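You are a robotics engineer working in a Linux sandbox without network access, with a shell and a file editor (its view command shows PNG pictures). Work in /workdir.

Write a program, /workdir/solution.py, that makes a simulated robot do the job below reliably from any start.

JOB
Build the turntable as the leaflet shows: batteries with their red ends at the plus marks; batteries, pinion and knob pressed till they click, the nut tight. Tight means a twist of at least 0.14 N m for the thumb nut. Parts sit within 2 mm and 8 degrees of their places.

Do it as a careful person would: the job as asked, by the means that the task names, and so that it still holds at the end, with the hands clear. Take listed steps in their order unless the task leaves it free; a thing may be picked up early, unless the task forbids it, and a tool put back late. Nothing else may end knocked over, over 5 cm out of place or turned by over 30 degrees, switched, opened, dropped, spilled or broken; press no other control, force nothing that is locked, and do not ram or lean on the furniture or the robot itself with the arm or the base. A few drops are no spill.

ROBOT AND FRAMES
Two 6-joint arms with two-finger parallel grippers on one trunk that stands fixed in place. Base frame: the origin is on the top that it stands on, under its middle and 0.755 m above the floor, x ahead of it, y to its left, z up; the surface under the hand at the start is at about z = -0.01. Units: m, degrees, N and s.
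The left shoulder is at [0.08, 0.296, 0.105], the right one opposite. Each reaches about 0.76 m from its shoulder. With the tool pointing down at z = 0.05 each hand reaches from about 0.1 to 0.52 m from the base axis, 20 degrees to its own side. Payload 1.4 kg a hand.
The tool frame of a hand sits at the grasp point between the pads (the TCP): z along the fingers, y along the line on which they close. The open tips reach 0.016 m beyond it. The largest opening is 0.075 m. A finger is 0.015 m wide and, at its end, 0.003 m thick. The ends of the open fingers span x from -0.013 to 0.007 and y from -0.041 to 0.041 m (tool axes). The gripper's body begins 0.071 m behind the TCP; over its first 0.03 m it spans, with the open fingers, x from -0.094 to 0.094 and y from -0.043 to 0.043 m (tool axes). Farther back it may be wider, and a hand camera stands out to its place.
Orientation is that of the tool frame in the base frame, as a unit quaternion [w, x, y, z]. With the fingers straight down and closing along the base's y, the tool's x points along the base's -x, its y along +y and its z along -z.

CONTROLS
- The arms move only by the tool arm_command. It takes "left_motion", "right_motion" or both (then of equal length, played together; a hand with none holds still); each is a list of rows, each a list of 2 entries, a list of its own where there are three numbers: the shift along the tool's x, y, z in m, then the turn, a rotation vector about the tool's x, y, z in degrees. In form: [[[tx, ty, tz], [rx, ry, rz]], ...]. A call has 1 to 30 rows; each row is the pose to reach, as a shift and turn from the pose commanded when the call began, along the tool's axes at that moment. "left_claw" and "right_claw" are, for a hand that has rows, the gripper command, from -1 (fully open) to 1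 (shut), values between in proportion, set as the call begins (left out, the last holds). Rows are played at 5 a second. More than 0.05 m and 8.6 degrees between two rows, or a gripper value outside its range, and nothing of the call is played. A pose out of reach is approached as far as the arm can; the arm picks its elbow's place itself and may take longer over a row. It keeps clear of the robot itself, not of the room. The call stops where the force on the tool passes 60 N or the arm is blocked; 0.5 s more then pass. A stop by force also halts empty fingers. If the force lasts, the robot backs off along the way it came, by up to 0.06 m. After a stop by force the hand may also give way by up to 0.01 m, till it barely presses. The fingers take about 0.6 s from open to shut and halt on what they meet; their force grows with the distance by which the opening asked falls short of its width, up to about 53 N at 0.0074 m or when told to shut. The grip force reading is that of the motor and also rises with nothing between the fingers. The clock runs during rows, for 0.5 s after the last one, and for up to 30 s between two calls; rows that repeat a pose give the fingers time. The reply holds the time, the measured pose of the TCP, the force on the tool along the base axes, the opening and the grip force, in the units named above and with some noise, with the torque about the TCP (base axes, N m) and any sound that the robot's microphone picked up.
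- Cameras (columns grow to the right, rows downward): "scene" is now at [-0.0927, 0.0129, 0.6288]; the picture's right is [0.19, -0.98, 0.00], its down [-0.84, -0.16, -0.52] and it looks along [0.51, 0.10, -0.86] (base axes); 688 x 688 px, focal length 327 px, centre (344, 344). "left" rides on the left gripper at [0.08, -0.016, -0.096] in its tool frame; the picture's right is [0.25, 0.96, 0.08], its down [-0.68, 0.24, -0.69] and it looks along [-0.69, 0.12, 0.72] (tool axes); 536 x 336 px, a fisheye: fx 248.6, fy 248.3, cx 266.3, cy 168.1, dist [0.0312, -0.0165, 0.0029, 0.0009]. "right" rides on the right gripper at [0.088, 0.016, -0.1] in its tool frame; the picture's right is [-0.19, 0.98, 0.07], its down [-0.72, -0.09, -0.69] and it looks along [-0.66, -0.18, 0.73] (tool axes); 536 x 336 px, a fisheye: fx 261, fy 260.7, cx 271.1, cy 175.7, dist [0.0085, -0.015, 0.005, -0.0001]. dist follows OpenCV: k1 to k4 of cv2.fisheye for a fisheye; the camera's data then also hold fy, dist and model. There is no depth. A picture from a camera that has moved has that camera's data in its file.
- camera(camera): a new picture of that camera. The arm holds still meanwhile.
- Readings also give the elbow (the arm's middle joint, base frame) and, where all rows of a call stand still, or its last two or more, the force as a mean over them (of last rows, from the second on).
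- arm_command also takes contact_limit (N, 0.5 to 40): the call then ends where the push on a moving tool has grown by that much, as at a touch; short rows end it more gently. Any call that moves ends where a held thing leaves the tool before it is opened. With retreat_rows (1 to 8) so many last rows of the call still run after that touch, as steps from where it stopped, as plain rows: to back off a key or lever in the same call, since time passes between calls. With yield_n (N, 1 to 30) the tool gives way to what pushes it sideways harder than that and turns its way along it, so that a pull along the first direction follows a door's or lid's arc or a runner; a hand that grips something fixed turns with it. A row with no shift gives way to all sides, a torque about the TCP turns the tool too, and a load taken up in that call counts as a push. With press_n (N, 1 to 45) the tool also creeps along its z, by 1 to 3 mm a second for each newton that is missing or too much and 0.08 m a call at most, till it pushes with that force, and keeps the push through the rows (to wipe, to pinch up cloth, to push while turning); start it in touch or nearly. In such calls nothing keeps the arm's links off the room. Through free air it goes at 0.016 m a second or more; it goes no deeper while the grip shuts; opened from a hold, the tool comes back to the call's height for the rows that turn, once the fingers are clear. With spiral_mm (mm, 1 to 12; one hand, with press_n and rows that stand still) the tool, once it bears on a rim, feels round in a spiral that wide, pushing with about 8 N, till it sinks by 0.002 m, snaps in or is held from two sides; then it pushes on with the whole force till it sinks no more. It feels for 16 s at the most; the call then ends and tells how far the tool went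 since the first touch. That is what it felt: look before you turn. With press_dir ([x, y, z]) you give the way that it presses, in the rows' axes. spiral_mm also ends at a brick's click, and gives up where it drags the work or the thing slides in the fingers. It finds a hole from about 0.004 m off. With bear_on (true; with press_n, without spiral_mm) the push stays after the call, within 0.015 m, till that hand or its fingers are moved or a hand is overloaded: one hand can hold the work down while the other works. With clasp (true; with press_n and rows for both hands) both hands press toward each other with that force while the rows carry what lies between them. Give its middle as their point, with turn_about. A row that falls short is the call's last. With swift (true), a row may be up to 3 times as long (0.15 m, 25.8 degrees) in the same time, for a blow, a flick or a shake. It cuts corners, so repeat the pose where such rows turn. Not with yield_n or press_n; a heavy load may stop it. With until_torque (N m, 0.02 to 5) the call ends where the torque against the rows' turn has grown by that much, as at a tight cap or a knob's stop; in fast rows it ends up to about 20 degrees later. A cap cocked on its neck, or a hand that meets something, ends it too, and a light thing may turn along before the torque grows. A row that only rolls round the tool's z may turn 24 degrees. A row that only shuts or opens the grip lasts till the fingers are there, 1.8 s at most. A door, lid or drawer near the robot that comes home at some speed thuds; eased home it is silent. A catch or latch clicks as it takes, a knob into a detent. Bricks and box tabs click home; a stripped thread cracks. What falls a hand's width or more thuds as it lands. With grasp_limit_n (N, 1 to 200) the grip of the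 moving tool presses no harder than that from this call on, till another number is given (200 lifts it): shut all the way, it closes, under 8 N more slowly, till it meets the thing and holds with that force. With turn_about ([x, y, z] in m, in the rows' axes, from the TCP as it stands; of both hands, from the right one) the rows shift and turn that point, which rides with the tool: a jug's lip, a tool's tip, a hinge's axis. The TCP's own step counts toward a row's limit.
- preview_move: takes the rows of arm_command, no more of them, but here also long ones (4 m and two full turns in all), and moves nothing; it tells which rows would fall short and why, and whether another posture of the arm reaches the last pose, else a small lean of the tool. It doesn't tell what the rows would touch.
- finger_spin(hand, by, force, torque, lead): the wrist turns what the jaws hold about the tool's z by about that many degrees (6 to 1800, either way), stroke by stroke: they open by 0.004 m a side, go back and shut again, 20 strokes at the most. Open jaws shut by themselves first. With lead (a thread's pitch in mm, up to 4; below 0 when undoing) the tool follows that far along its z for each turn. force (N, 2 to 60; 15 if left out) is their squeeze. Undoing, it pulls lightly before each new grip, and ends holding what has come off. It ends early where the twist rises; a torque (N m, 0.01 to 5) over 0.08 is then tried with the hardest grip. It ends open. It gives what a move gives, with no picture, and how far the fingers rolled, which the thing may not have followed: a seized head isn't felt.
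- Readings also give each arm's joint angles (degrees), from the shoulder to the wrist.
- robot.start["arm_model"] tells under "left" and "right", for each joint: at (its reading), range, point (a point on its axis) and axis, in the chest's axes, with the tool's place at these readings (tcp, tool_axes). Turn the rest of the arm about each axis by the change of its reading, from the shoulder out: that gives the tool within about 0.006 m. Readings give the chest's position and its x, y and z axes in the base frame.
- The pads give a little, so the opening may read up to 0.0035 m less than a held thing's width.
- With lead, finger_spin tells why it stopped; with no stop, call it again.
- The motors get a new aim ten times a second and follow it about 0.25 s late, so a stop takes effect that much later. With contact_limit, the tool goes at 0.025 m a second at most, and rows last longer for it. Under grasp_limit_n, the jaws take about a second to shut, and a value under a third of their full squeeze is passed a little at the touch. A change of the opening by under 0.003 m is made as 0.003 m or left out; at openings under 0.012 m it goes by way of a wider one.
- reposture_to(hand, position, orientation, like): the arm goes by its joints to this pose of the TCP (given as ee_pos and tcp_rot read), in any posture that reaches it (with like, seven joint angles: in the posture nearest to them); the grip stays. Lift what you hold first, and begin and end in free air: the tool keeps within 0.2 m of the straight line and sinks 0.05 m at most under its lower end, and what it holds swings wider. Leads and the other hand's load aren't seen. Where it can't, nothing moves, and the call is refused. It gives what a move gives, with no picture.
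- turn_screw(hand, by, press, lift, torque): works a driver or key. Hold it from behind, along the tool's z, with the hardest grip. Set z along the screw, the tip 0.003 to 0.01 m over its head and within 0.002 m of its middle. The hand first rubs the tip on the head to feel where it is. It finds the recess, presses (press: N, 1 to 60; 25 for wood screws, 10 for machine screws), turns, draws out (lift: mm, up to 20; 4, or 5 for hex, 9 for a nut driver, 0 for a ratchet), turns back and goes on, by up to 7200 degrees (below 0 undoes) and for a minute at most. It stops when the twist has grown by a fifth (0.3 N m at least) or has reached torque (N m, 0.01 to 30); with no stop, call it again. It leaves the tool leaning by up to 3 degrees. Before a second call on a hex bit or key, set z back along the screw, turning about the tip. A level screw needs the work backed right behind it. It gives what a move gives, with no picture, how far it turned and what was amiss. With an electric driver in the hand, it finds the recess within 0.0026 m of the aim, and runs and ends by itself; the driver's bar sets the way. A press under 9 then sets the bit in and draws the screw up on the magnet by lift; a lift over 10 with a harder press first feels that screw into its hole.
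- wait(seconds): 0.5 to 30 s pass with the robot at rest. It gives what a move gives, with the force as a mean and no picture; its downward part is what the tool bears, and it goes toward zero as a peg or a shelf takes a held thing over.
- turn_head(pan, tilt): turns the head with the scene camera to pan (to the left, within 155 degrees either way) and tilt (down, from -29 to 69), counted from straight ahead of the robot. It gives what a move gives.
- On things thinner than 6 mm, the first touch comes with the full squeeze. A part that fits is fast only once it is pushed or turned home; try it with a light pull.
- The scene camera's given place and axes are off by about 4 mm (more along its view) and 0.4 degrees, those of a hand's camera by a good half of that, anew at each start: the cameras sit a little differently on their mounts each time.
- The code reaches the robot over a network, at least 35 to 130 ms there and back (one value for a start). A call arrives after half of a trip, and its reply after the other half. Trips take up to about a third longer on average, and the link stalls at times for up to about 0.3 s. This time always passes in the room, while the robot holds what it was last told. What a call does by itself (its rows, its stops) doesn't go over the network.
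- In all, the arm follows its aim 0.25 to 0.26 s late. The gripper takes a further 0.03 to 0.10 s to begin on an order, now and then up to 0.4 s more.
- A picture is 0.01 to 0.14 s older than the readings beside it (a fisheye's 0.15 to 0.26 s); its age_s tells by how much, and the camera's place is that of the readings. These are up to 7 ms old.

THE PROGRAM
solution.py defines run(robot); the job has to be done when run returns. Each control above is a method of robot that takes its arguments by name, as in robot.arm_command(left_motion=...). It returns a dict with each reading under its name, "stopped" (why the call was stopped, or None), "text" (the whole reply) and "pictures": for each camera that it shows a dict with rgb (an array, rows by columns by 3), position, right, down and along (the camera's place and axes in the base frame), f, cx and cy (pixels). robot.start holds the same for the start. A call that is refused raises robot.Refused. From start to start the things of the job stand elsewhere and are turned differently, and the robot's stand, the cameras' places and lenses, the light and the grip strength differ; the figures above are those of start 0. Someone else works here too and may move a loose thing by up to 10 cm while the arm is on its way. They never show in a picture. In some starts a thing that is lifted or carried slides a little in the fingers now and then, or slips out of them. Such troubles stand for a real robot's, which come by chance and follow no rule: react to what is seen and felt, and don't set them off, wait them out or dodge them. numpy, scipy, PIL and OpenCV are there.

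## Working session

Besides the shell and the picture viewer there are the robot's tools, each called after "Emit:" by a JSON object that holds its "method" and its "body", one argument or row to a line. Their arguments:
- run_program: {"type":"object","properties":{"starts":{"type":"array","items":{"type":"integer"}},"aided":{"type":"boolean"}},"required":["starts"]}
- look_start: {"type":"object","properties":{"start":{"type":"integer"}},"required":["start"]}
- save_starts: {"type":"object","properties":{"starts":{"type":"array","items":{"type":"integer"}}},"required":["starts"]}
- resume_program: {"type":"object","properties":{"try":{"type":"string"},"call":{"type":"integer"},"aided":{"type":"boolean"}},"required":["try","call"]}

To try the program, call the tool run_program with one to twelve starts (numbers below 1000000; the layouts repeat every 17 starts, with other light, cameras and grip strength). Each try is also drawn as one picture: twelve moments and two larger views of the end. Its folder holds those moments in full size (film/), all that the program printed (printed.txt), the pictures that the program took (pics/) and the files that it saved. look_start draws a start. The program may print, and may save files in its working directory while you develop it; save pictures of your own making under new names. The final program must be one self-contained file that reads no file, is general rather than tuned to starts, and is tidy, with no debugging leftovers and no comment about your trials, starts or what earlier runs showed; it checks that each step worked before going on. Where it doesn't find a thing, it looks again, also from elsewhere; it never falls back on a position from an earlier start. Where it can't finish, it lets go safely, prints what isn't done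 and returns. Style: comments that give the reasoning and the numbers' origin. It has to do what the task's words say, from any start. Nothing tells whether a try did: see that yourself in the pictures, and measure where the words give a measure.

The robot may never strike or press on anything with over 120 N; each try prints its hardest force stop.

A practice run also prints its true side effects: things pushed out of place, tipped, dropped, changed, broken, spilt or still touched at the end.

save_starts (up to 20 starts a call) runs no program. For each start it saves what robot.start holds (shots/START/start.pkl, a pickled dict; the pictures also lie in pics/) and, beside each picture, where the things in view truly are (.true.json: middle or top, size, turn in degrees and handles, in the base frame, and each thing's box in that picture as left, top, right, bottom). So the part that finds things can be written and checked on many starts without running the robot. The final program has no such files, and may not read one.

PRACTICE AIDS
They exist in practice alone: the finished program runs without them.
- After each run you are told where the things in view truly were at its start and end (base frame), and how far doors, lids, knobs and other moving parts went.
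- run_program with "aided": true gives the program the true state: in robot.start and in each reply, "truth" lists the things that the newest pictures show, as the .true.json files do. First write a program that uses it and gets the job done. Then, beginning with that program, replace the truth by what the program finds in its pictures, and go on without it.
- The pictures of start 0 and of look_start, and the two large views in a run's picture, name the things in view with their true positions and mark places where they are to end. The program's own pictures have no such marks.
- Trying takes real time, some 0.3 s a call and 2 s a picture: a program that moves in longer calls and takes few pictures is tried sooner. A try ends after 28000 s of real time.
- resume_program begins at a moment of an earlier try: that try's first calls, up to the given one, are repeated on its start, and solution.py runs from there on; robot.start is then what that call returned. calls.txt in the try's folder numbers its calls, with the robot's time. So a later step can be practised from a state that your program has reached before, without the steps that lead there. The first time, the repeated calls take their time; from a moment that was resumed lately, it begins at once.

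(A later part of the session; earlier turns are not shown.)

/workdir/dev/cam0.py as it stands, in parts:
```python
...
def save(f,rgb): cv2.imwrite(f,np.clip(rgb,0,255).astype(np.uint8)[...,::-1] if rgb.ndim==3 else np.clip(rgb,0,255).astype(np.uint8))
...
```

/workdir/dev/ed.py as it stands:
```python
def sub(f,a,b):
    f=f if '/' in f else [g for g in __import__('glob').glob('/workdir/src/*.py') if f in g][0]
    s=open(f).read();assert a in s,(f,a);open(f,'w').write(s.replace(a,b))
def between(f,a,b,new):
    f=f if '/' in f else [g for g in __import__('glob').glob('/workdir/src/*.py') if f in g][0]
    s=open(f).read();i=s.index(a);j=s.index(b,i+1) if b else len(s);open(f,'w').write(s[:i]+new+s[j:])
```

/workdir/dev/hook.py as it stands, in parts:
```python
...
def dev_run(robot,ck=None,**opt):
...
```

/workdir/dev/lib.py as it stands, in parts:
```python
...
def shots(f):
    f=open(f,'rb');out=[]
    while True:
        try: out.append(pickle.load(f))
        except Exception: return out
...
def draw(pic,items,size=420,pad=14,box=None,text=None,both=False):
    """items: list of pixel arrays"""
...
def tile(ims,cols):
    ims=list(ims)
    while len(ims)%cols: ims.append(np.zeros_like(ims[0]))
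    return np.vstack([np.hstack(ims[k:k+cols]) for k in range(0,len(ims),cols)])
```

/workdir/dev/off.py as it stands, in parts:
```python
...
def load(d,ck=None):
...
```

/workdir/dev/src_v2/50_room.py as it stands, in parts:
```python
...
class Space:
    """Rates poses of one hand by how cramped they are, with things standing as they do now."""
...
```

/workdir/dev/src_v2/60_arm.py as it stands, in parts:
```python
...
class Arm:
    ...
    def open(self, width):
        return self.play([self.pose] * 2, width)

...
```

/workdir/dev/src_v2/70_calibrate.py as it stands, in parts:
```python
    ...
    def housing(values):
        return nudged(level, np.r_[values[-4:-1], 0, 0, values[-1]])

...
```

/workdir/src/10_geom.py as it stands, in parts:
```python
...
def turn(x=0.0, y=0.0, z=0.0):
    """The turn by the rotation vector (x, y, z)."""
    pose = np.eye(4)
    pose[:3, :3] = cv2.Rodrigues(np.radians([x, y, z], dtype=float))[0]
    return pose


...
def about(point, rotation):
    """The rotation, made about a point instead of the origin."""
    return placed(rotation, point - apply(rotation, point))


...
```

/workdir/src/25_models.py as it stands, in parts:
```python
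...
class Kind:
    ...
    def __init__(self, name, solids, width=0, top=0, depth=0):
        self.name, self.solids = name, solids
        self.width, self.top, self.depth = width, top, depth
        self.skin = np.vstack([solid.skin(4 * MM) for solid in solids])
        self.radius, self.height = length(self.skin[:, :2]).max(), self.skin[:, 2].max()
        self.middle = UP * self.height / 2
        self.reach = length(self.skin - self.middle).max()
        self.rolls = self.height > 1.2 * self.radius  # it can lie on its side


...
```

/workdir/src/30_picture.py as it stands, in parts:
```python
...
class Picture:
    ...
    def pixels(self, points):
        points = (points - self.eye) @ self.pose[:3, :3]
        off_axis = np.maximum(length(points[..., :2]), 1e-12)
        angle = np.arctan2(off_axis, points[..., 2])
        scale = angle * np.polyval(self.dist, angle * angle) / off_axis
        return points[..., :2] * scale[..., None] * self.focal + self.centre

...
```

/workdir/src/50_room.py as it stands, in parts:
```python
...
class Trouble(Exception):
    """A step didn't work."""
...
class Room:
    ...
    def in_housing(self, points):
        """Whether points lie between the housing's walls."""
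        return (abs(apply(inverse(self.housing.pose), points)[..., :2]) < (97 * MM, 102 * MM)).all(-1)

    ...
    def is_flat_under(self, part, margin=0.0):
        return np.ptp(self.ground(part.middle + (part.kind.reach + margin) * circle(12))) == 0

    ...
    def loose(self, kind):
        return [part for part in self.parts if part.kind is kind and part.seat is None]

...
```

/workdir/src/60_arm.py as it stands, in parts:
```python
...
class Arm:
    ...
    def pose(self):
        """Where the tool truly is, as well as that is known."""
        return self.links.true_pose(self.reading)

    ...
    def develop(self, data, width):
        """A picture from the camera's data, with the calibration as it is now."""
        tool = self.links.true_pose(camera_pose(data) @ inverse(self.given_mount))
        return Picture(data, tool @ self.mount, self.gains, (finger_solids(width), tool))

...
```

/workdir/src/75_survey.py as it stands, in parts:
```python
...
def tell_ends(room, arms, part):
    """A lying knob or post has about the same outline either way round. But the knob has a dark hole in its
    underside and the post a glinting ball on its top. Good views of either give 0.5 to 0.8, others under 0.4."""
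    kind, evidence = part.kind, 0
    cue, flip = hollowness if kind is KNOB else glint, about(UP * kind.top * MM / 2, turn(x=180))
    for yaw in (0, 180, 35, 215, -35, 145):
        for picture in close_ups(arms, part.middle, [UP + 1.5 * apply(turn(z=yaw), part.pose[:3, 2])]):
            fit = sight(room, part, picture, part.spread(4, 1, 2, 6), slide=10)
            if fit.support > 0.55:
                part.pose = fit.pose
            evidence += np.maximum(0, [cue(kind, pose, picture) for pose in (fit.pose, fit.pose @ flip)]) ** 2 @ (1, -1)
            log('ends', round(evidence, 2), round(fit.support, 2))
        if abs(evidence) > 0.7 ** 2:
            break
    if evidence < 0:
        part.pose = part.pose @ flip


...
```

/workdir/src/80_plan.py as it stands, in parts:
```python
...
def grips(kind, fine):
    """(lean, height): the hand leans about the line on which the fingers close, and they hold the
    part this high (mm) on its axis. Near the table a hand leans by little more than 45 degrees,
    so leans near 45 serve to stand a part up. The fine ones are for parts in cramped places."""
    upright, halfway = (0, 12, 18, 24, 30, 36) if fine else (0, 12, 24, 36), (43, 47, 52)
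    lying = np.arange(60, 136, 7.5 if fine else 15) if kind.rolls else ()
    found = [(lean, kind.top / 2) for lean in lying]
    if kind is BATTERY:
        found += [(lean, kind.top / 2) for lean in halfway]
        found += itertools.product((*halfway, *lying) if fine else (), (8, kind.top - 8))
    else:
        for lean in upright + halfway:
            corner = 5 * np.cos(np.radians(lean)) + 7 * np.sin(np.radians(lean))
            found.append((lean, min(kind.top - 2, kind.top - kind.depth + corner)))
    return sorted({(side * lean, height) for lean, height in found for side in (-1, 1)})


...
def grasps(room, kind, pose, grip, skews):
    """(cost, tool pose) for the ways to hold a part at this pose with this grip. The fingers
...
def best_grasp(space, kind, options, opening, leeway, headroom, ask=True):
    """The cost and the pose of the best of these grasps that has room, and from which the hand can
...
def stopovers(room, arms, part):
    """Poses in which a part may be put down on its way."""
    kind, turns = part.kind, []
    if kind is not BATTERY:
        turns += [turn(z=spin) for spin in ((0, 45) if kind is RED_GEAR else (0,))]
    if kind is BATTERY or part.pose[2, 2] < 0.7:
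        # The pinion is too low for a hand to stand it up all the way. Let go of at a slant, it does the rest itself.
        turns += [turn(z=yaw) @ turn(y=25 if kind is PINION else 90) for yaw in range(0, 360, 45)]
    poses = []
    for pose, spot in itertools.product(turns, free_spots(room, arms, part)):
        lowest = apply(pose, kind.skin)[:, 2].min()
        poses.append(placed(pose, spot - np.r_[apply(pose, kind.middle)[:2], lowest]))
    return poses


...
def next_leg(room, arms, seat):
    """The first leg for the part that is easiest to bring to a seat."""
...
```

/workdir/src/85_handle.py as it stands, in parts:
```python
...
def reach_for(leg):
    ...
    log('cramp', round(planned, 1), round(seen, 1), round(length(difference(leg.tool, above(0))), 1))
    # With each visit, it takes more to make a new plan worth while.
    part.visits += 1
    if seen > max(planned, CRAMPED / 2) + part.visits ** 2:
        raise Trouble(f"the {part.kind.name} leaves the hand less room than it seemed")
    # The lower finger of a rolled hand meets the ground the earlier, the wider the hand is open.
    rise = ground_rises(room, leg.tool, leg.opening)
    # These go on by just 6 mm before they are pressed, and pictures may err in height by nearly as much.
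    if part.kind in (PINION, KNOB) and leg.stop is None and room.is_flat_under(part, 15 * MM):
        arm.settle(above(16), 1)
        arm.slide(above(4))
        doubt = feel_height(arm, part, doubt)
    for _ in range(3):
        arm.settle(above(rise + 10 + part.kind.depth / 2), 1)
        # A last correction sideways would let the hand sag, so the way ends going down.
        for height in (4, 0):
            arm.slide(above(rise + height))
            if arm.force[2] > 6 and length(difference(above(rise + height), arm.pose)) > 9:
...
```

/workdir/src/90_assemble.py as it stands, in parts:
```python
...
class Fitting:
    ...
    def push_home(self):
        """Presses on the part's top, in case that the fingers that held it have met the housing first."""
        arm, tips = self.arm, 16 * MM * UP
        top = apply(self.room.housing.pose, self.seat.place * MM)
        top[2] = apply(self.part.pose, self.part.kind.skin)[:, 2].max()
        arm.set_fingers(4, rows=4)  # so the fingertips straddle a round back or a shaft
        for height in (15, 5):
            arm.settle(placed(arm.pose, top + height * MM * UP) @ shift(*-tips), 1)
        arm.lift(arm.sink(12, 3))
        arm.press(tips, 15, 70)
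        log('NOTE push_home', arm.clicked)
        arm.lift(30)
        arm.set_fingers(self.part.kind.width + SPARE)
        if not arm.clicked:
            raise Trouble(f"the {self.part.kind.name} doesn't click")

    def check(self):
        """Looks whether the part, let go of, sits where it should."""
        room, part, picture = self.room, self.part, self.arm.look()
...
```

View /tmp/a.png

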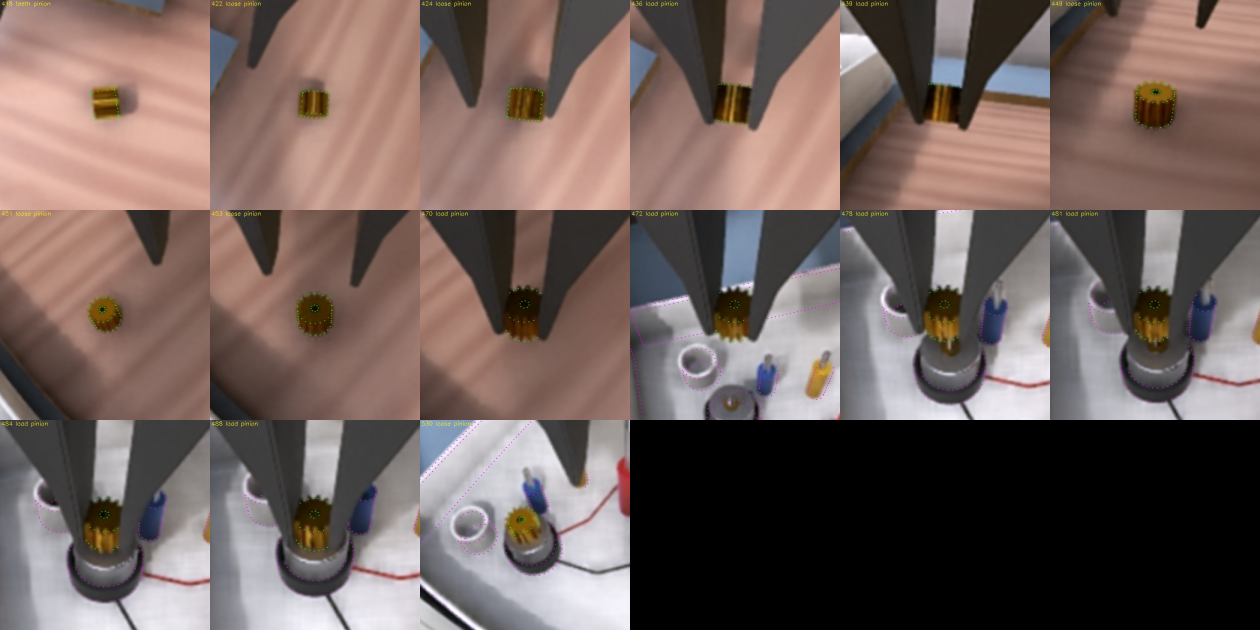

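```bash
cd /workdir && ls -la runs/061_start258/shots.pk; ls runs/*/shots.pk | wc -l; cat > /tmp/m4.py <<'E'
import sys;sys.path.insert(0,'/workdir/dev')
from off import *
ims=[]
d='/workdir/runs/061_start258'
job=pickle.load(open(d+'/ck449.pkl','rb'));room=job.room;A={a.side:a for a in job.arms}
part=room.loose(PINION)[0]
for s in shots(d+'/shots.pk'):
    if 449<=s['n']<=468:
        v=A[s['cam']].develop(s,s['read'][s['cam']+'_gripper_width']*1e3);c=v.pixels(part.middle)
        ims.append(draw(v,[np.zeros((0,2))],size=260,box=[c-8,c+8],text=str(s['n'])))
ims=ims[:5]
for f in sorted(glob.glob('/workdir/runs/059_start258/o03[34]*loose_pinion.jpg')+glob.glob('/workdir/runs/059_start24[26]/o0*loose_pinion.jpg'))[:5]:
    ims.append(cv2.resize(cv2.imread(f)[192:368,192:368,::-1],(260,260))[::-1,::-1])
save('/tmp/a.png',tile(ims,5))
E
python /tmp/m4.py
```

```text
-rw-r--r-- 1 agent agent 64193578 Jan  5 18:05 runs/061_start258/shots.pk
63
```

View /tmp/a.png

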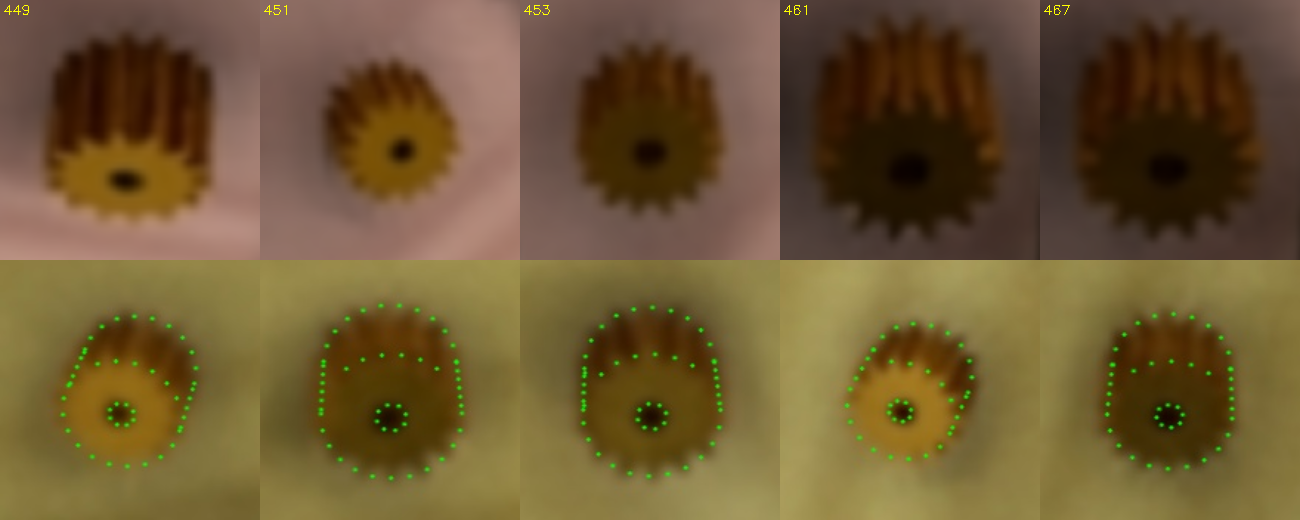

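```bash
cd /workdir && cat > /tmp/e5.py <<'E'
import sys;sys.path.insert(0,'/workdir/dev')
from ed import *
sub('80_','''        # The pinion is too low for a hand to stand it up all the way. Let go of at a slant, it does the rest itself.
        turns += [turn(z=yaw) @ turn(y=25 if kind is PINION else 90) for yaw in range(0, 360, 45)]
''','''        # The pinion is too low for a hand to tip it by a right angle. Let go of at a slant, it does the rest itself.
        turns += [turn(z=yaw) @ turn(y=tilt) for yaw in range(0, 360, 45)
                  for tilt in ((25, 115) if kind is PINION else (90,))]
''')
sub('80_','np.arange(60, 136, 7.5 if fine else 15) if kind.rolls else ()','np.arange(60, 151 if kind is PINION else 136, 7.5 if fine else 15) if kind.rolls else ()')
sub('85_','''    if part.kind in (PINION, KNOB) and leg.stop is None and room.is_flat_under(part, 15 * MM):
''','''    if (part.kind in (PINION, KNOB) and leg.stop is None
            and room.is_flat_under(part, 15 * MM) and not room.in_housing(part.middle)):
''')
sub('25_','''        self.rolls = self''','''        self.flip = about(UP * top * MM / 2, turn(x=180))
        self.rolls = self''')
sub('75_','''    kind, evidence = part.kind, 0
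    cue, flip = hollowness if kind is KNOB else glint, about(UP * kind.top * MM / 2, turn(x=180))
''','''    kind, flip, evidence = part.kind, part.kind.flip, 0
    cue = hollowness if kind is KNOB else glint
''')
sub('90_','''        if not arm.clicked:
            raise Trouble(f"the {self.part.kind.name} doesn't click")''','''        if not arm.clicked:
            if self.part.kind is PINION:
                # Its ends look alike, so after a mishap it may be upside down.
                self.part.pose = self.room.housing.pose @ self.target @ (PINION.flip if self.room.missed else np.eye(4))
            raise Trouble(f"the {self.part.kind.name} doesn't click")''')
E
python /tmp/e5.py; cat > solution.py <<'E'
import sys;sys.path.insert(0,'/workdir/dev');import lib
def fix(j):
    p=j.room.loose(lib.PINION)[0];p.pose=j.room.housing.pose@j.seats[0].pose@lib.PINION.flip
def run(robot): lib.dev_run(robot,'061_start258/ck528.pkl',troubles=3,left=10,fix=fix)
E
cat > /tmp/p.py <<'E'
import sys;sys.path.insert(0,'/workdir/dev')
from off import *
j=pickle.load(open('/workdir/runs/061_start258/ck528.pkl','rb'))
p=j.room.loose(PINION)[0];p.pose=j.room.housing.pose@j.seats[0].pose@PINION.flip
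Space.refusal=lambda *a:0
t=time.time();next_leg(j.room,j.arms,j.seats[0]);print(time.time()-t)
E
python /tmp/p.py; cat /tmp/off.log
```

```text
plan pinion [346.49 202.38  33.42] 1 inf []
plan pinion [346.49 202.38  33.42] 1.3 inf []
plan pinion [346.49 202.38  33.42] 3 inf []Traceback (most recent call last):
  File "/tmp/p.py", line 6, in <module>
    t=time.time();next_leg(j.room,j.arms,j.seats[0]);print(time.time()-t)
                  ~~~~~~~~^^^^^^^^^^^^^^^^^^^^^^^^^^
  File "/workdir/src/80_plan.py", line 203, in next_leg
    raise Missing(room.loose(seat.kind)[0], "is out of both hands' reach")
lib.Missing: the pinion is out of both hands' reach
```

```bash
cd /workdir && cat src/55_space.py; cat > /tmp/p2.py <<'E'
import sys;sys.path.insert(0,'/workdir/dev')
from off import *
j=pickle.load(open('/workdir/runs/061_start258/ck528.pkl','rb'));room=j.room
p=j.room.loose(PINION)[0];p.pose=j.room.housing.pose@j.seats[0].pose@PINION.flip
Space.refusal=lambda *a:0
sp=Space(j.arms[0],p);S=stopovers(room,j.arms,p)
for g in grips(PINION,True):
    if abs(g[0])>55:
        def c(pose,o): return best_grasp(sp,PINION,grasps(room,PINION,pose,g,(0,)),lambda t:o,1.3,10)[0]
        print(g,round(c(p.pose,23),1),[round(min(c(s,27) for s in S[::3] if abs(s[2,2]-np.cos(np.radians(t)))<.01),1) for t in(25,115)])
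E
python /tmp/p2.py
```

```text
# ----------------------------------------------------------------------------
# How much space an arm has, and free ways for it.
# ----------------------------------------------------------------------------

CRAMPED = 8  # from about this cost on, an arm is likely to touch something
ARM_RADIUS, ELBOW_RADIUS = 0.036, 0.06
MAST = np.vstack([np.linspace(0 * UP, 0.15 * UP, 6), np.linspace(0.15 * UP, (-0.12, 0, 0.6), 12)])
# The fifth joint's motor stands far out from the wrist, on the side away from the shoulder.
WRIST_MOTOR = Block([(x, 32 * y, 32 * z - 74) for x in (0, 104) for y, z, _ in circle(12)], BLACK)
DARING = 12 * MM  # by which the model's gap to the trunk may be cut at need, as the robot guards that itself
# The gaps, as in Space.gaps, that a moving arm should keep: it trails and sags by up to a centimetre.
ROOMY = np.array([2, 0.02 + DARING, 0.025, 0.018])


@functools.cache
def hand_shell(width):
    """The hand's blocks at this opening, each with the gap (m) that it should keep."""
    rail, *fingers = finger_solids(width)
    camera = Block([(x, y, z) for y in (-42, 42) for x, z in
                    ((97, -83), (113, -100), (85, -130), (-10, -130), (-10, -105))], BLACK)
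    wrist = Block([(30 * x - 44, 30 * y, z) for x, y, _ in circle(10) for z in (-200, -100)], BLACK)
    # The farther from the fingertips, the less exactly the hand is steered.
    return [*zip(fingers, np.array([0, 1, 3] * 2) * MM), (rail, 4 * MM), (camera, 4 * MM), (wrist, 12 * MM)]


def short(value, enough):
    """0 while the value is enough; 1 when it is down to nothing."""
    return np.maximum(0.0, 1 - value / np.asarray(enough)) ** 2


def cheapest(options, *more_costs, limit=np.inf):
    """The total cost and the best of some (cost, option). The further costs are slow functions
    of an option, so each is only reckoned for an option that still leads."""
    queue = sorted((cost, order, 0, option) for order, (cost, option) in enumerate(options))
    while queue and queue[0][0] < limit:
        cost, order, stage, option = heapq.heappop(queue)
        if stage == len(more_costs):
            return cost, option
        heapq.heappush(queue, (cost + more_costs[stage](option), order, stage + 1, option))
    return np.inf, None


def shortest_path(legs, more_cost, limit=np.inf):
    """The cost and the nodes of the best path from node 0 to node 1. legs(node) gives (cost, next
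    node); more_cost(node, next node) is slow, and only reckoned for a leg that is about to be used."""
    order, done = itertools.count(), set()
    queue = [(0, next(order), True, [0])]
    while queue and queue[0][0] < limit:
        cost, _, checked, path = heapq.heappop(queue)
        if path[-1] in done:
            continue
        if not checked:
            heapq.heappush(queue, (cost + more_cost(*path[-2:]), next(order), True, path))
        elif path[-1] == 1:
            return cost, path
        else:
            done.add(path[-1])
            for more, node in legs(path[-1]):
                heapq.heappush(queue, (cost + more, next(order), False, [*path, node]))
    return np.inf, []


class Space:
    """Rates poses of one hand, with things standing as they do now and the other arm at rest."""

    def __init__(self, arm, without=None):
        self.arm, self.links, self.room = arm, arm.links, arm.room
        points = self.room.points(without or arm.held)
        self.tall, self.tree = points[points[:, 2] > 0.06], KDTree(points)
        self.columns = np.ascontiguousarray(np.c_[points, np.ones(len(points))].T, np.float32)
        self.trunk = np.vstack([MAST, *arm.other.links.bones(arm.other.rest)])

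    def hand_gap(self, tool, *widths):
        """The hand's least gap to things and the table at these openings, beyond what its blocks should keep."""
        shell = [entry for width in widths for entry in hand_shell(round(width))]
        gaps = [apply(tool, block.corners)[:, 2].min() - self.room.level - keep for block, keep in shell if keep]
        # Only what lies within 0.04 m of the hand's bounding box is of interest.
        x, y, z = local = np.float32(inverse(tool)[:3]) @ self.columns
        local = local[:, (abs(x) < 0.15) & (abs(y) < 0.1) & (z < 0.055)].T
        return min(gaps + [block.least_distance(local, 0.04 + keep) - keep for block, keep in shell])

    def load_gap(self, kind, pose):
        """The least gap between a carried part and things, walls or the table."""
        skin = apply(pose, kind.skin[::1 + len(kind.skin) // 600])
        return min(self.tree.query(skin, distance_upper_bound=0.04)[0].min(), self.room.wall_gaps(skin).min(),
                   skin[:, 2].min() - self.room.level)

    def arm_gaps(self, tool, width):
        """The gaps to the robot's own trunk, and from the arm's high parts to the room."""
        _, elbow, wrist, _ = self.links.frames(self.links.joints(tool))
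        blocks = [(WRIST_MOTOR, wrist), *((block, tool) for block, _ in hand_shell(round(width)))]
        outermost = np.vstack([elbow[:3, 3] + ELBOW_RADIUS * circle(16),
                               *(apply(pose, block.corners) for block, pose in blocks)])
        # The other arm rests only about where it should, so it is given a wider berth.
        column, upper_arm, forearm, _ = self.links.bones(tool)
        trunk = [(np.r_[column, upper_arm], ARM_RADIUS), (self.trunk, ARM_RADIUS + 0.025)]
        return (min(length(forearm[:, None] - self.trunk).min() - ARM_RADIUS - ELBOW_RADIUS - 0.025,
                    *(block.distance(apply(inverse(pose), bones)).min() - radius
                      for block, pose in blocks for bones, radius in trunk)),
                min(WRIST_MOTOR.least_distance(apply(inverse(wrist), self.tall), 0.1),
                    self.room.wall_gaps(outermost).min()))

    def gaps(self, tool, width):
        """Degrees left to a joint limit, the two gaps of the arm and that of the hand."""
        to_trunk, to_room = self.arm_gaps(tool, width)
        return np.array([self.links.slack(tool), to_trunk + DARING, to_room, self.hand_gap(tool, width)])

    def cost(self, tool, *widths, enough=0.005, daring=0.0):
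        """0 for a roomy pose, and more the more the gaps fall short. daring (m) is added to the trunk's gap."""
        slack = self.links.slack(tool)
        if slack < 0:
            return np.inf
        to_trunk, to_room = self.arm_gaps(tool, max(widths))
        cost = short(slack, 6) + CRAMPED * short([to_trunk + daring, to_room], 0.01 + enough) @ (1, 2)
        if cost < 4 * CRAMPED:
            gap = self.hand_gap(tool, *widths)
            cost += short(gap, (enough, 0.012)) @ (4, 0.5) + 2 * max(0, -gap / MM)
        return cost

    def refusal(self, tool, width):
        """The cost of a pose that the robot's own guard against meeting itself bars, or nearly. That
        guard works with other shapes, and steps in anywhere from 45 mm of this model's gap down."""
        spare = self.arm.spare(tool, width) if self.arm_gaps(tool, width)[0] < 0.045 else np.inf
        return 8 * short(spare, 16) if spare >= 0 else np.inf


def waypoints(links, ends):
    """Poses by which a hand may get round things: above and beside its two ends, and half way
    out from the shoulder, where there is room to turn the wrist."""
    poses = []
    for end in ends:
        inward = unit((links.base - end[:3, 3]) * [1, 1, 0])
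        poses += [links.raised(shift(*inward * reach) @ end, rise)
                  for reach in (0, 0.06, -0.06) for rise in (25, 50, 80, 120)]
        for other, (reach, height) in itertools.product(ends, ((0.2, 0.15), (0.26, 0.15), (0.26, 0.09))):
            poses.append(links.upright(links.joints(end)[0], reach, height, links.joints(other)[5]))
    return poses


def free_way(arm, target, width, share):
    """The rows of the shortest way to the target that keeps this share of the roomy gaps, if there is one."""
    space, links, ends = Space(arm), arm.links, [arm.pose, target]

    def gaps(pose):
        found = space.gaps(pose, width)
        if arm.held:
            found[3] = min(found[3], space.load_gap(arm.held.kind, pose @ arm.grip))
        return found / ROOMY

    at_ends = [gaps(end) for end in ends]
    if links.slack(target) < -1:
        return []

    def is_free(pose):
        # Near a cramped end it is enough that the gaps grow, to the full over 100 mm.
        needed = [there + share * length(difference(end, pose)) / 100 - 0.15 for end, there in zip(ends, at_ends)]
        return (gaps(pose) >= np.minimum(share, np.minimum(*needed))).all()

    nodes = ends + waypoints(links, ends)
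    # The arm's big joints move the hand much farther than those of the wrist.
    joints = np.array([links.joints(node) for node in nodes]) * [1, 1, 1, 0.5, 0.5, 0.3]
    to_go = length(joints - joints[1])

    def detours(a):
        return zip(length(joints - joints[a]) + to_go - to_go[a] + 3, range(len(nodes)))

    def blocked(a, b):
        return 0 if all(map(is_free, links.sweep(nodes[a], nodes[b], pace=0.4)[::-1])) else np.inf

    _, path = shortest_path(detours, blocked)
    # The repeated row keeps the arm from cutting the corner.
    return [row for a, b in zip(path, path[1:]) for row in (*links.sweep(nodes[a], nodes[b]), nodes[b])]
(np.float64(-150.0), 6.0) 5.0 [inf, np.float64(3.1)]
(np.float64(-142.5), 6.0) inf [inf, np.float64(1.9)]
(np.float64(-135.0), 6.0) inf [inf, np.float64(1.0)]
(np.float64(-127.5), 6.0) inf [inf, np.float64(0.4)]
(np.float64(-120.0), 6.0) inf [inf, np.float64(0.1)]
(np.float64(-112.5), 6.0) inf [inf, np.float64(0.0)]
(np.float64(-105.0), 6.0) inf [inf, np.float64(0.3)]
(np.float64(-97.5), 6.0) inf [inf, np.float64(0.8)]
(np.float64(-90.0), 6.0) inf [inf, np.float64(1.6)]
(np.float64(-82.5), 6.0) inf [inf, np.float64(3.5)]
(np.float64(-75.0), 6.0) inf [inf, inf]
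(np.float64(-67.5), 6.0) inf [np.float64(10.5), inf]
(np.float64(-60.0), 6.0) inf [np.float64(3.3), inf]
(np.float64(60.0), 6.0) inf [np.float64(8.9), inf]
(np.float64(67.5), 6.0) inf [inf, inf]
(np.float64(75.0), 6.0) inf [inf, np.float64(4.2)]
(np.float64(82.5), 6.0) inf [inf, np.float64(2.7)]
(np.float64(90.0), 6.0) inf [inf, np.float64(1.6)]
(np.float64(97.5), 6.0) inf [inf, np.float64(0.8)]
(np.float64(105.0), 6.0) inf [inf, np.float64(0.3)]
(np.float64(112.5), 6.0) inf [inf, np.float64(0.0)]
(np.float64(120.0), 6.0) inf [inf, np.float64(0.1)]
(np.float64(127.5), 6.0) inf [inf, np.float64(0.4)]
(np.float64(135.0), 6.0) 8.5 [inf, np.float64(1.0)]
(np.float64(142.5), 6.0) 5.9 [inf, np.float64(2.1)]
(np.float64(150.0), 6.0) 4.5 [inf, np.float64(7.4)]
```

```bash
cd /workdir && sed -i 's/((25, 115) if kind is PINION/((25, 90, 115) if kind is PINION/' src/80_plan.py && python /tmp/p.py; cat /tmp/off.log
```

```text
26.265623092651367
plan pinion [346.49 202.38  33.42] 1 inf []
plan pinion [346.49 202.38  33.42] 1.3 31.2 [[347.0, 202.0, 39.0], (0, -150.0, 6.0), [140.0, -5.0, 2.0], (0, -105.0, 6.0), [140.0, 56.0, -3.0], (0, -60.0, 6.0), [258.0, -10.0, -7.0], (0, 0.0, 8.0), [346.0, 202.0, 27.0]]
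first grasp 5.0 z [ 0.18 -0.47 -0.87] y [-0.93 -0.36  0.  ] 23
```

Emit:
{"method": "resume_program", "body": {
  "try": "061_start258",
  "call": 528,
  "aided": true
}}

```text
start 258: the program ran to its end; ended at 869 s after 51 calls; force stops 0; side effects: none; picture: runs/062_start258/film.png
truly, at the start (base frame, m): motor middle [0.158, -0.159, 0.006], turned 79.0 degrees; blue gear middle [0.303, 0.336, 0.006], turned -69.0 degrees; yellow gear middle [0.29, 0.549, 0.006], turned -67.0 degrees; red gear middle [0.298, 0.402, 0.008], turned 101.0 degrees; ball post middle [0.243, 0.348, 0.022], turned 74.0 degrees; ball post middle [0.22, 0.294, 0.022], turned -37.0 degrees; ball post middle [0.242, 0.428, 0.022], turned 138.0 degrees; ball post middle [0.198, 0.448, 0.022], turned -27.0 degrees; platter middle [0.43, -0.371, 0.01], turned -149.0 degrees; pinion middle [0.196, -0.208, 0.005], turned 2.0 degrees; battery middle [0.188, -0.03, -0.003], turned 109.0 degrees; battery middle [0.378, -0.096, -0.003], turned 170.0 degrees; battery middle [0.372, -0.033, -0.003], turned -7.0 degrees; thumb nut middle [0.241, -0.414, 0.007], turned -168.0 degrees; speed knob middle [0.426, -0.205, 0.007], turned -69.0 degrees; turntable housing middle [0.313, 0.152, 0.042], turned -91.0 degrees
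truly, at the end (base frame, m): motor middle [0.347, 0.202, 0.021], turned 48.0 degrees; blue gear middle [0.303, 0.336, 0.006], turned -69.0 degrees; yellow gear middle [0.29, 0.549, 0.006], turned -67.0 degrees; red gear middle [0.298, 0.402, 0.008], turned 101.0 degrees; ball post middle [0.243, 0.348, 0.022], turned 74.0 degrees; ball post middle [0.22, 0.294, 0.022], turned -37.0 degrees; ball post middle [0.242, 0.428, 0.022], turned 138.0 degrees; ball post middle [0.198, 0.448, 0.022], turned -27.0 degrees; platter middle [0.43, -0.372, 0.01], turned -149.0 degrees; pinion middle [0.347, 0.202, 0.034], turned -165.0 degrees; battery middle [0.261, 0.153, 0.017], turned -91.0 degrees; battery middle [0.235, 0.154, 0.017], turned -90.0 degrees; battery middle [0.287, 0.153, 0.017], turned -91.0 degrees; thumb nut middle [0.241, -0.414, 0.007], turned -168.0 degrees; speed knob middle [0.426, -0.205, 0.007], turned -69.0 degrees; turntable housing middle [0.313, 0.153, 0.042], turned -91.0 degrees
Trying again, as the pinion isn't where it was.
The pinion has clicked home.
ended Halt('enough')
```

```bash
cd /workdir && dev/lg 062_start258 528 580 190 | grep -v "^way\|^housing\|^cramp\|preview\|^slid\|^load" | cut -c1-170 | head -80
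```

```text
 #529 t802.3 l 22 [34.7 -34.5 19.6] {'claw': 0.39} -> [299.1 186.1 104.3] F [1.4, -0.5, 0.3] w 23.7 0.0 stops so far: 1
NOTE refit 0.47 0.71
loose pinion [-9.91 -5. -2.5 ] [-1.04 -2.32 -0.15] 0.71 34 mark 0.22
TROUBLE the pinion isn't where it was
 #531 t804.0 l 4 [19.2 -0.2 -35.2] -> [299. 186.5 140.8] F [-0.1, 0.1, -1.2] w 23.7 0.0 stops so far: 1
 #532 t808.9 l 21 [-17. -42.8 8.7] {'claw': -1.0} -> [335.3 211.9 127.6] F [-1.4, 1.0, -0.2] w 74.7 0.0 stops so far: 1
 #534 t812.4 l 13 [-85.5 22. 1.1] {'claw': -1.0} -> [415.3 174.2 129.7] F [0.0, -0.8, 0.1] w 74.7 0.0 stops so far: 1
 #536 t814.2 l 5 [32.3 -110.9 18.8] {'claw': -1.0} -> [332.3 255.2 121.5] F [0.7, -0.1, 0.8] w 74.7 0.1 stops so far: 1
 #538 t817.8 l 14 [-76.8 -38. -31.3] {'claw': -1.0} -> [254.7 210.9 123.8] F [-0.8, 0.9, 0.1] w 74.7 0.0 stops so far: 1
 #540 t819.6 l 5 [-108.1 -35.4 -2.4] {'claw': -1.0} -> [335.8 131.3 125.9] F [-2.1, 0.9, -1.0] w 74.7 0.1 stops so far: 1
FIND pinion 0 0.83 [327.8 212.75 10.61] [-0. 0. 1.]
 #542 t824.0 l 13 [35.8 36.4 38.6] {'claw': -1.0} -> [324.1 180.7 89.5] F [1.2, -2.0, 1.3] w 74.7 0.1 stops so far: 1
NOTE teeth 0.10988356 -1.0885668 [-0.07 0.04 1. ]
CHECKPOINT pinion 543 t 824.0 cpu 27 18:14:46
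plan pinion [327.86 212.94 10.64] 1 11.1 [[328.0, 213.0, 5.0], (0, -12.0, 9.0), [346.0, 202.0, 27.0]]
first grasp 6.7 z [0.2 -0.07 -0.98] y [0.33 0.95 0. ] 27
 #544 t830.3 l 14 [8.4 -7.9 -12.8] {'claw': 0.28} -> [317. 184.9 102.9] F [1.1, -0.9, 1.9] w 26.6 0.0 stops so far: 1
loose pinion [0.63 0.6 0.24] [0. 0.06 0. ] 0.92 36 mark 0.85
 #546 t831.7 l 3 [8. 30.1 38.2] -> [327.3 212.5 66.6] F [1.3, 0.2, 1.4] w 26.6 0.1 stops so far: 1
loose pinion [-1.09 0.15 -0.82] [0.06 0.16 -0.06] 0.82 38 mark 0.75
 #548 t833.1 l 3 [7.1 0.2 27.7] -> [326.8 214.4 37.7] F [0.1, 0.4, -0.2] w 26.6 0.1 stops so far: 1
 #549 t834.1 l 2 [2.4 -0.7 9.5] -> [325.1 214.2 27.6] F [0.5, 0.4, 1.1] w 26.6 0.1 stops so far: 1
 #550 t835.1 l 2 [-0.3 0.2 3.9] -> [325.7 214.2 23.6] F [-0.3, -0.1, 0.0] w 26.6 0.1 stops so far: 1
at grasp [0.75 1.04 0.67 -0.15 -0.06 0.22] 0.0
TRUTH pinion [0.327, 0.212, 0.011] -165.0 0 belief-true [0.1 0.8 -0.2] foot in housing [12.34 59.37 6. ]
 #552 t837.0 l 5 [0. 0. 0.] {'claw': 1.0} -> [323.1 212.3 23.9] F [-0.7, 0.3, 0.8] w 11.8 53.5 stops so far: 1
 #553 t838.7 l 5 [-9.2 0.2 -49.3] -> [324.6 213.5 69.1] F [0.0, 0.3, -0.4] w 11.8 53.9 stops so far: 1
release 0.6 [-18.92 7.2 114.08 47.31 -1.39 -6.54]
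 #555 t840.2 l 3 [-28.3 -1.8 -38.8] -> [342.7 205.6 115.1] F [-1.5, 0.7, -0.5] w 11.8 54.1 stops so far: 1
 #557 t841.8 l 4 [7.3 -2. 42.7] -> [344.9 204.4 74.4] F [-0.7, -0.4, 0.6] w 11.8 53.7 stops so far: 1
 #558 t842.8 l 2 [1.4 -0.8 2.3] -> [344.4 203.8 71.1] F [0.8, 0.1, 0.8] w 11.8 54.5 stops so far: 1
 #559 t845.4 l 10 [3. -0.2 11.9] -> [343. 203.8 59.6] F [1.1, -0.3, -0.3] w 11.8 53.7 stops so far: 1
PECK hover [-0.47 -0.28 4.98]
 #561 t848.3 l 10 [1. 0.3 7. ] -> [344. 203.7 52.5] F [0.1, -0.6, 0.2] w 11.8 53.8 stops so far: 1
 #562 t849.3 l 2 [0.5 -0. 2.5] -> [344. 203.6 50. ] F [0.0, -0.1, 0.3] w 11.8 53.9 stops so far: 1
 #563 t850.3 l 2 [0.5 -0. 2.5] -> [343.7 203.9 47.9] F [-0.1, 0.2, 1.2] w 11.8 53.6 stops so far: 1
PECK [0. 0.] [0.27 -0.29 -6.74] 0.0 [-0.1 0.2 1.2]
TRUTH pinion [0.347, 0.202, 0.035] -168.0 1 belief-true [-0.2 0.2 -0.1] foot in housing [32.64 49.92 30. ]
 #565 t851.6 l 2 [0.7 0. 2.4] -> [343.9 204. 47.6] F [0.7, 0.0, 3.2] w 11.8 53.5 stops so far: 1
 #566 t852.6 l 2 [0.6 -0.3 2.4] -> [344. 203.5 47.5] F [1.1, -0.6, 5.8] w 11.8 54.1 stops so far: 1
LOWER [0.63 -0.43 1.04] 4.2 [1.1 -0.6 5.8]
TRUTH pinion [0.347, 0.202, 0.035] -168.0 1 belief-true [-0. 0.2 -0.8] foot in housing [32.61 49.93 30. ]
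 #568 t853.9 l 2 [-0.8 0.1 -4.2] -> [344.2 203.7 47.8] F [0.3, -0.8, 2.0] w 11.8 53.8 stops so far: 1
 #569 t855.1 l 3 [8.4 -1.4 7.1] -> [344.1 203. 47.4] F [0.1, 0.1, 6.1] w 11.8 53.6 stops so far: 1
 #570 t856.3 l 3 [8.6 -1.1 7.4] -> [344.1 204.1 46.7] F [-0.3, -0.2, 12.9] w 11.8 54.2 stops so far: 1
 #571 t857.5 l 3 [8.2 -1.9 7.6] -> [343.6 202.9 46.3] F [0.1, -0.3, 15.8] w 11.8 54.3 stops so far: 1
 #572 t858.7 l 3 [8.4 -0.8 7.2] -> [343.4 203.2 45.8] F [-0.1, -0.5, 22.0] w 11.8 54.3 stops so far: 1
 #573 t859.9 l 3 [8.2 -1.5 7.3] -> [341.3 204.1 42.2] F [-1.0, -0.6, 23.6] w 11.8 54.2 stops so far: 1
 #574 t861.1 l 3 [7.7 -1.2 10.3] -> [340.8 204.2 40.4] F [-0.5, 0.4, 28.7] w 11.8 54.1 stops so far: 1
 #575 t862.2 l 3 [8.4 -1.2 8.4] -> [340.1 203.9 38.8] F [1.0, 0.7, 35.4] w 11.8 53.5 heard: snap | stops so far: 1
 #576 t865.0 l 11 [-50.3 7.6 -54.2] -> [344. 203.2 45.7] F [-1.7, 1.4, 6.1] w 11.8 54.4 stops so far: 1
 #577 t866.0 l 2 [-1.2 0.1 -6.9] -> [343.7 203.4 46.1] F [-2.0, 1.5, -0.2] w 11.8 53.6 stops so far: 1
PRESS True
 #578 t867.2 l 3 [0. 0. 0.] {'claw': 0.52} -> [343.8 203.4 46.2] F [-0.4, 0.8, 1.4] w 17.8 0.2 stops so far: 1
 #579 t868.6 l 4 [-8.6 1. -44.3] -> [343.1 204.3 84.4] F [1.2, -0.7, -0.1] w 17.8 0.1 stops so far: 1
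CHECKPOINT blue gear 579 t 868.6 cpu 31 18:16:57
Traceback (most recent call last):
 File "/workdir/dev/hook.py", line 67, in dev_run
 job.build();log('BUILT');print('built')
 ~~~~~~~~~^^
 File "/workdir/src/95_run.py", line 83, in build
 self.fill(self.seats[0])
 ~~~~~~~~~^^^^^^^^^^^^^^^
 File "/workdir/src/95_run.py", line 71, in fill
 checkpoint(seat.kind.name, self)
 ~~~~~~~~~~^^^^^^^^^^^^^^^^^^^^^^
 File "/workdir/dev/hook.py", line 41, in checkpoint
 if len(job.seats)<=OPT.get('left',-1): raise Halt('enough')
 ^^^^^^^^^^^^^^^^^^^^
lib.Halt: enough
```

```bash
cd /workdir && dev/stub "'059_start258/ck336.pkl',troubles=3,left=10"
```

```text
(no output)
```

Emit:
{"method": "resume_program", "body": {
  "try": "059_start258",
  "call": 336,
  "aided": true
}}

```text
start 258: the program ran to its end; ended at 611 s after 73 calls; force stops 0; side effects: none; picture: runs/063_start258/film.png
truly, at the start (base frame, m): motor middle [0.158, -0.159, 0.006], turned 79.0 degrees; blue gear middle [0.303, 0.336, 0.006], turned -69.0 degrees; yellow gear middle [0.29, 0.549, 0.006], turned -67.0 degrees; red gear middle [0.298, 0.402, 0.008], turned 101.0 degrees; ball post middle [0.243, 0.348, 0.022], turned 74.0 degrees; ball post middle [0.22, 0.294, 0.022], turned -37.0 degrees; ball post middle [0.242, 0.428, 0.022], turned 138.0 degrees; ball post middle [0.198, 0.448, 0.022], turned -27.0 degrees; platter middle [0.43, -0.371, 0.01], turned -149.0 degrees; pinion middle [0.196, -0.208, 0.005], turned 2.0 degrees; battery middle [0.188, -0.03, -0.003], turned 109.0 degrees; battery middle [0.378, -0.096, -0.003], turned 170.0 degrees; battery middle [0.372, -0.033, -0.003], turned -7.0 degrees; thumb nut middle [0.241, -0.414, 0.007], turned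 -168.0 degrees; speed knob middle [0.426, -0.205, 0.007], turned -69.0 degrees; turntable housing middle [0.313, 0.152, 0.042], turned -91.0 degrees
truly, at the end (base frame, m): motor middle [0.347, 0.203, 0.021], turned 52.0 degrees; blue gear middle [0.303, 0.336, 0.006], turned -69.0 degrees; yellow gear middle [0.29, 0.549, 0.006], turned -67.0 degrees; red gear middle [0.298, 0.402, 0.008], turned 101.0 degrees; ball post middle [0.243, 0.348, 0.022], turned 74.0 degrees; ball post middle [0.22, 0.294, 0.022], turned -37.0 degrees; ball post middle [0.242, 0.428, 0.022], turned 138.0 degrees; ball post middle [0.198, 0.448, 0.022], turned -27.0 degrees; platter middle [0.43, -0.371, 0.01], turned -149.0 degrees; pinion middle [0.347, 0.203, 0.034], turned -80.0 degrees; battery middle [0.261, 0.153, 0.017], turned -91.0 degrees; battery middle [0.235, 0.154, 0.017], turned -90.0 degrees; battery middle [0.287, 0.153, 0.017], turned -91.0 degrees; thumb nut middle [0.241, -0.414, 0.007], turned -168.0 degrees; speed knob middle [0.426, -0.205, 0.007], turned -69.0 degrees; turntable housing middle [0.313, 0.153, 0.042], turned -91.0 degrees
The pinion has clicked home.
ended Halt('enough')
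```

```bash
cd /workdir && dev/lg 063_start258 336 400 190 | grep -v "^way\|^housing\|^cramp\|preview\|^slid" | cut -c1-140 | head -60
```

```text
plan pinion [195.84 -208.49 5.36] 1 5.2 [[196.0, -208.0, -1.0], (0, 12.0, 9.0), [346.0, 203.0, 28.0]]
first grasp 0.8 z [-0.17 -0.12 -0.98] y [-0.58 0.81 -0. ] 27
 #338 t525.4 l 18 [-174. -372.2 -13. ] {'claw': 0.28} -> [169.5 -166.4 82.5] F [-0.7, 2.3, 0.1] w 26.3 0.1 
loose pinion [-0.28 -1.67 0.2 ] [-0.01 0.09 -0.02] 0.91 44 mark 0.84
 #340 t527.6 l 7 [-1.9 -50.6 22.5] -> [196.4 -209.8 61.6] F [-1.3, 3.2, -1.1] w 26.3 0.0 
NOTE refit 0.67 0.74
loose pinion [-0.58 0.92 0.67] [-0.02 0.02 0.04] 0.67 46 mark 0.61
 #342 t529.0 l 3 [-5.9 2.4 25.5] -> [195.4 -208.7 37.9] F [0.3, -1.0, 0.1] w 26.3 0.1 
 #343 t530.0 l 2 [-1. -0.3 1.7] -> [195.7 -208.8 33.4] F [-0.7, 1.5, -0.2] w 26.3 0.2 
 #344 t531.0 l 2 [0. -0. -2.6] -> [195.8 -208.2 31.6] F [1.7, -3.2, 0.7] w 26.3 0.1 
 #345 t532.0 l 2 [-1.2 -0.7 6. ] -> [197.5 -208.2 26.1] F [3.1, -8.0, 0.9] w 26.3 0.0 
 #346 t533.0 l 2 [0.5 0.3 4.8] -> [195.8 -208.8 24.5] F [3.3, -6.7, 1.9] w 26.3 0.0 
at grasp [0.65 0.32 -2.67 -0.02 -0.22 -0.02] 0.0
TRUTH pinion [0.196, -0.208, 0.005] 2.0 0 belief-true [-1. -1.4 1.5] foot in housing 
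 #348 t534.1 l 2 [2.1 -0.2 -11.5] -> [195.9 -208.5 35.1] F [-1.1, 1.2, -1.0] w 26.3 0.1 
 #349 t535.1 l 2 [-1.8 -0.5 9.2] -> [196.6 -209.9 26.9] F [1.1, -0.6, 0.2] w 26.3 0.0 
 #350 t536.0 l 2 [-1.2 1. 5. ] -> [196.8 -209.1 23.2] F [-2.1, 5.1, -0.2] w 26.3 0.0 
at grasp [-0.03 -0.46 -2.08 0.69 0.21 0.18] 0.0
TRUTH pinion [0.196, -0.208, 0.005] 2.0 0 belief-true [-1. -1.5 1.5] foot in housing 
 #352 t537.9 l 5 [0. 0. 0.] {'claw': 1.0} -> [196.7 -209.2 23.6] F [-0.6, 1.7, 0.3] w 11.8 53.9 
 #353 t539.5 l 5 [9.9 -0.3 -48.8] -> [196.3 -208.9 61.7] F [1.3, -1.8, 0.2] w 11.8 54.0 
load pinion [-2.44 0.26 21.73] [0.21 0. -0.98] [0.34 0.26 0.18 -0. 0. -0. ] 0.48 31
release 0.8 [-22.57 29.74 87.77 74.68 3.01 -14.65]
 #355 t543.5 l 15 [-335.6 251.3 -138.1] -> [349.2 200.7 117.7] F [1.0, 0.6, 0.4] w 11.8 53.9 
load pinion [-2.55 0.08 21.86] [0.21 0. -0.98] [0.43 0.08 0.03 -0. -0.05 -0. ] 0.52 33
 #357 t544.7 l 2 [2.7 1.6 1.6] -> [347.6 204.3 117.1] F [0.8, -0.8, 0.3] w 11.8 53.5 
 #358 t546.1 l 4 [-6. -2. 40.2] -> [346.9 204.4 79.2] F [-0.8, 0.4, -0.4] w 11.8 53.7 
 #359 t547.1 l 2 [-1.6 0.2 2.5] -> [347.1 204.2 74.8] F [-0.6, 0.3, -0.9] w 11.8 53.8 
 #360 t549.7 l 10 [-3.5 0.1 10.9] -> [349.6 204.3 65.6] F [0.1, 0.2, 0.3] w 11.8 54.9 
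load pinion [-2.55 0.05 21.84] [0.21 -0. -0.98] [0.43 0.05 0.05 0. -0.02 -0. ] 0.64 33
PECK hover [2.45 2.24 6.16]
 #362 t552.6 l 10 [-1.4 -3.3 8. ] -> [347.4 203. 57.7] F [0.3, -0.7, 0.7] w 11.8 53.8 
 #363 t553.6 l 2 [-0.6 -0. 2.4] -> [346.8 202.7 55.8] F [0.9, -0.1, 1.5] w 11.8 53.7 
 #364 t554.6 l 2 [-0.6 -0. 2.4] -> [346.8 202.7 55.7] F [-0.1, 1.0, 1.9] w 11.8 54.0 
load pinion [-2.67 0.08 21.85] [0.21 0. -0.98] [0.54 0.08 0.02 -0.01 0.01 -0. ] 0.58 33
PECK [0. 0.] [-0.41 1.08 -3.46] 3.0 [-0.1 1. 1.9]
TRUTH pinion [0.345, 0.205, 0.043] -77.0 2 belief-true [0.8 -1.2 -4.8] foot in housing [30.57 52.85 38. ]
 #366 t557.5 l 10 [-0.3 -0.2 -3.2] -> [348.4 201.9 56. ] F [-0.2, -0.4, 0.5] w 11.8 54.1 
 #367 t558.5 l 2 [-0.6 -0. 2.4] -> [348.4 201.7 55. ] F [0.4, 0.5, 1.2] w 11.8 54.3 
 #368 t559.5 l 2 [-0.6 -0. 2.4] -> [348.5 201.6 51.7] F [-0.1, -0.4, 0.3] w 11.8 54.2 
load pinion [-1.34 0.22 19.99] [0.21 0. -0.98] [-0.1 0.35 0.1 -0. 0.02 -0. ] 0.62 32
PECK [0. 0.] [0.59 0.23 -5.49] 0.7 [-0.1 -0.4 0.3]
TRUTH pinion [0.346, 0.203, 0.039] -77.0 1 belief-true [0.7 0.3 -3. ] foot in housing [31.66 50.86 34. ]
 #370 t560.8 l 2 [-0.4 -0.3 2.5] -> [348.1 201.2 48.4] F [0.4, -0.5, 0.2] w 11.8 54.1 
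 #371 t561.8 l 2 [-0.4 -0.1 2.5] -> [348. 201.6 47.7] F [0.8, -0.3, 2.3] w 11.8 54.1 
 #372 t562.8 l 2 [-0.6 -0.2 2.4] -> [347.8 201.6 47.5] F [0.8, -0.5, 3.8] w 11.8 54.1 
load pinion [-1.36 0.13 20.01] [0.21 0. -0.98] [-0.08 0.26 0.09 -0. 0.03 -0. ] 0.76 33
LOWER [0.05 0.1 -1.67] 4.1 [0.8 -0.5 3.8]
TRUTH pinion [0.346, 0.203, 0.035] -77.0 1 belief-true [-0.1 0.1 -3.2] foot in housing [31.65 50.86 30. ]
 #374 t564.1 l 2 [1. 0. -4.] -> [347.8 201.7 47.7] F [0.3, 0.3, 0.6] w 11.8 53.6 
 #375 t565.3 l 3 [-9.8 -0. 9.1] -> [348.8 200.4 46.7] F [-0.8, -0.3, 5.3] w 11.8 53.5 
 #376 t566.5 l 3 [-8.7 0.2 10.5] -> [349.3 200. 45.8] F [0.5, 0.4, 11.3] w 11.8 53.9 
 #377 t567.7 l 3 [-8.7 -0. 10.4] -> [349.3 200.2 45.2] F [1.8, 0.3, 17.2] w 11.8 53.9 
 #378 t568.9 l 3 [-8.6 -0.1 10.2] -> [349.6 199.9 44.5] F [-0.7, 0.5, 20.1] w 11.8 53.9 
 #379 t570.0 l 3 [-7.9 -0. 10.3] -> [349.7 199.8 43.9] F [1.7, -0.4, 27.6] w 11.8 53.7 
 #380 t571.2 l 3 [-7.6 -0. 10.3] -> [349.3 199.7 42.7] F [-2.0, 1.7, 30.6] w 11.8 54.1 
 #381 t572.4 l 3 [-7.3 0.2 10.9] -> [347.5 200.4 38.4] F [0.3, 1.5, 32.6] w 11.8 54.2 
 #382 t573.6 l 3 [-7.3 0.4 14. ] -> [347.3 200.2 37.4] F [-3.7, 3.5, 39.5] w 11.8 53.8 
 #383 t574.8 l 3 [-6.1 0.1 10.8] -> [347.3 200. 36.7] F [-2.7, 3.7, 44.9] w 11.8 54.3 
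 #384 t576.0 l 3 [-5.6 0.1 10.4] -> [347.6 199.7 36.1] F [1.4, 1.9, 52.3] w 11.8 54.0 
```

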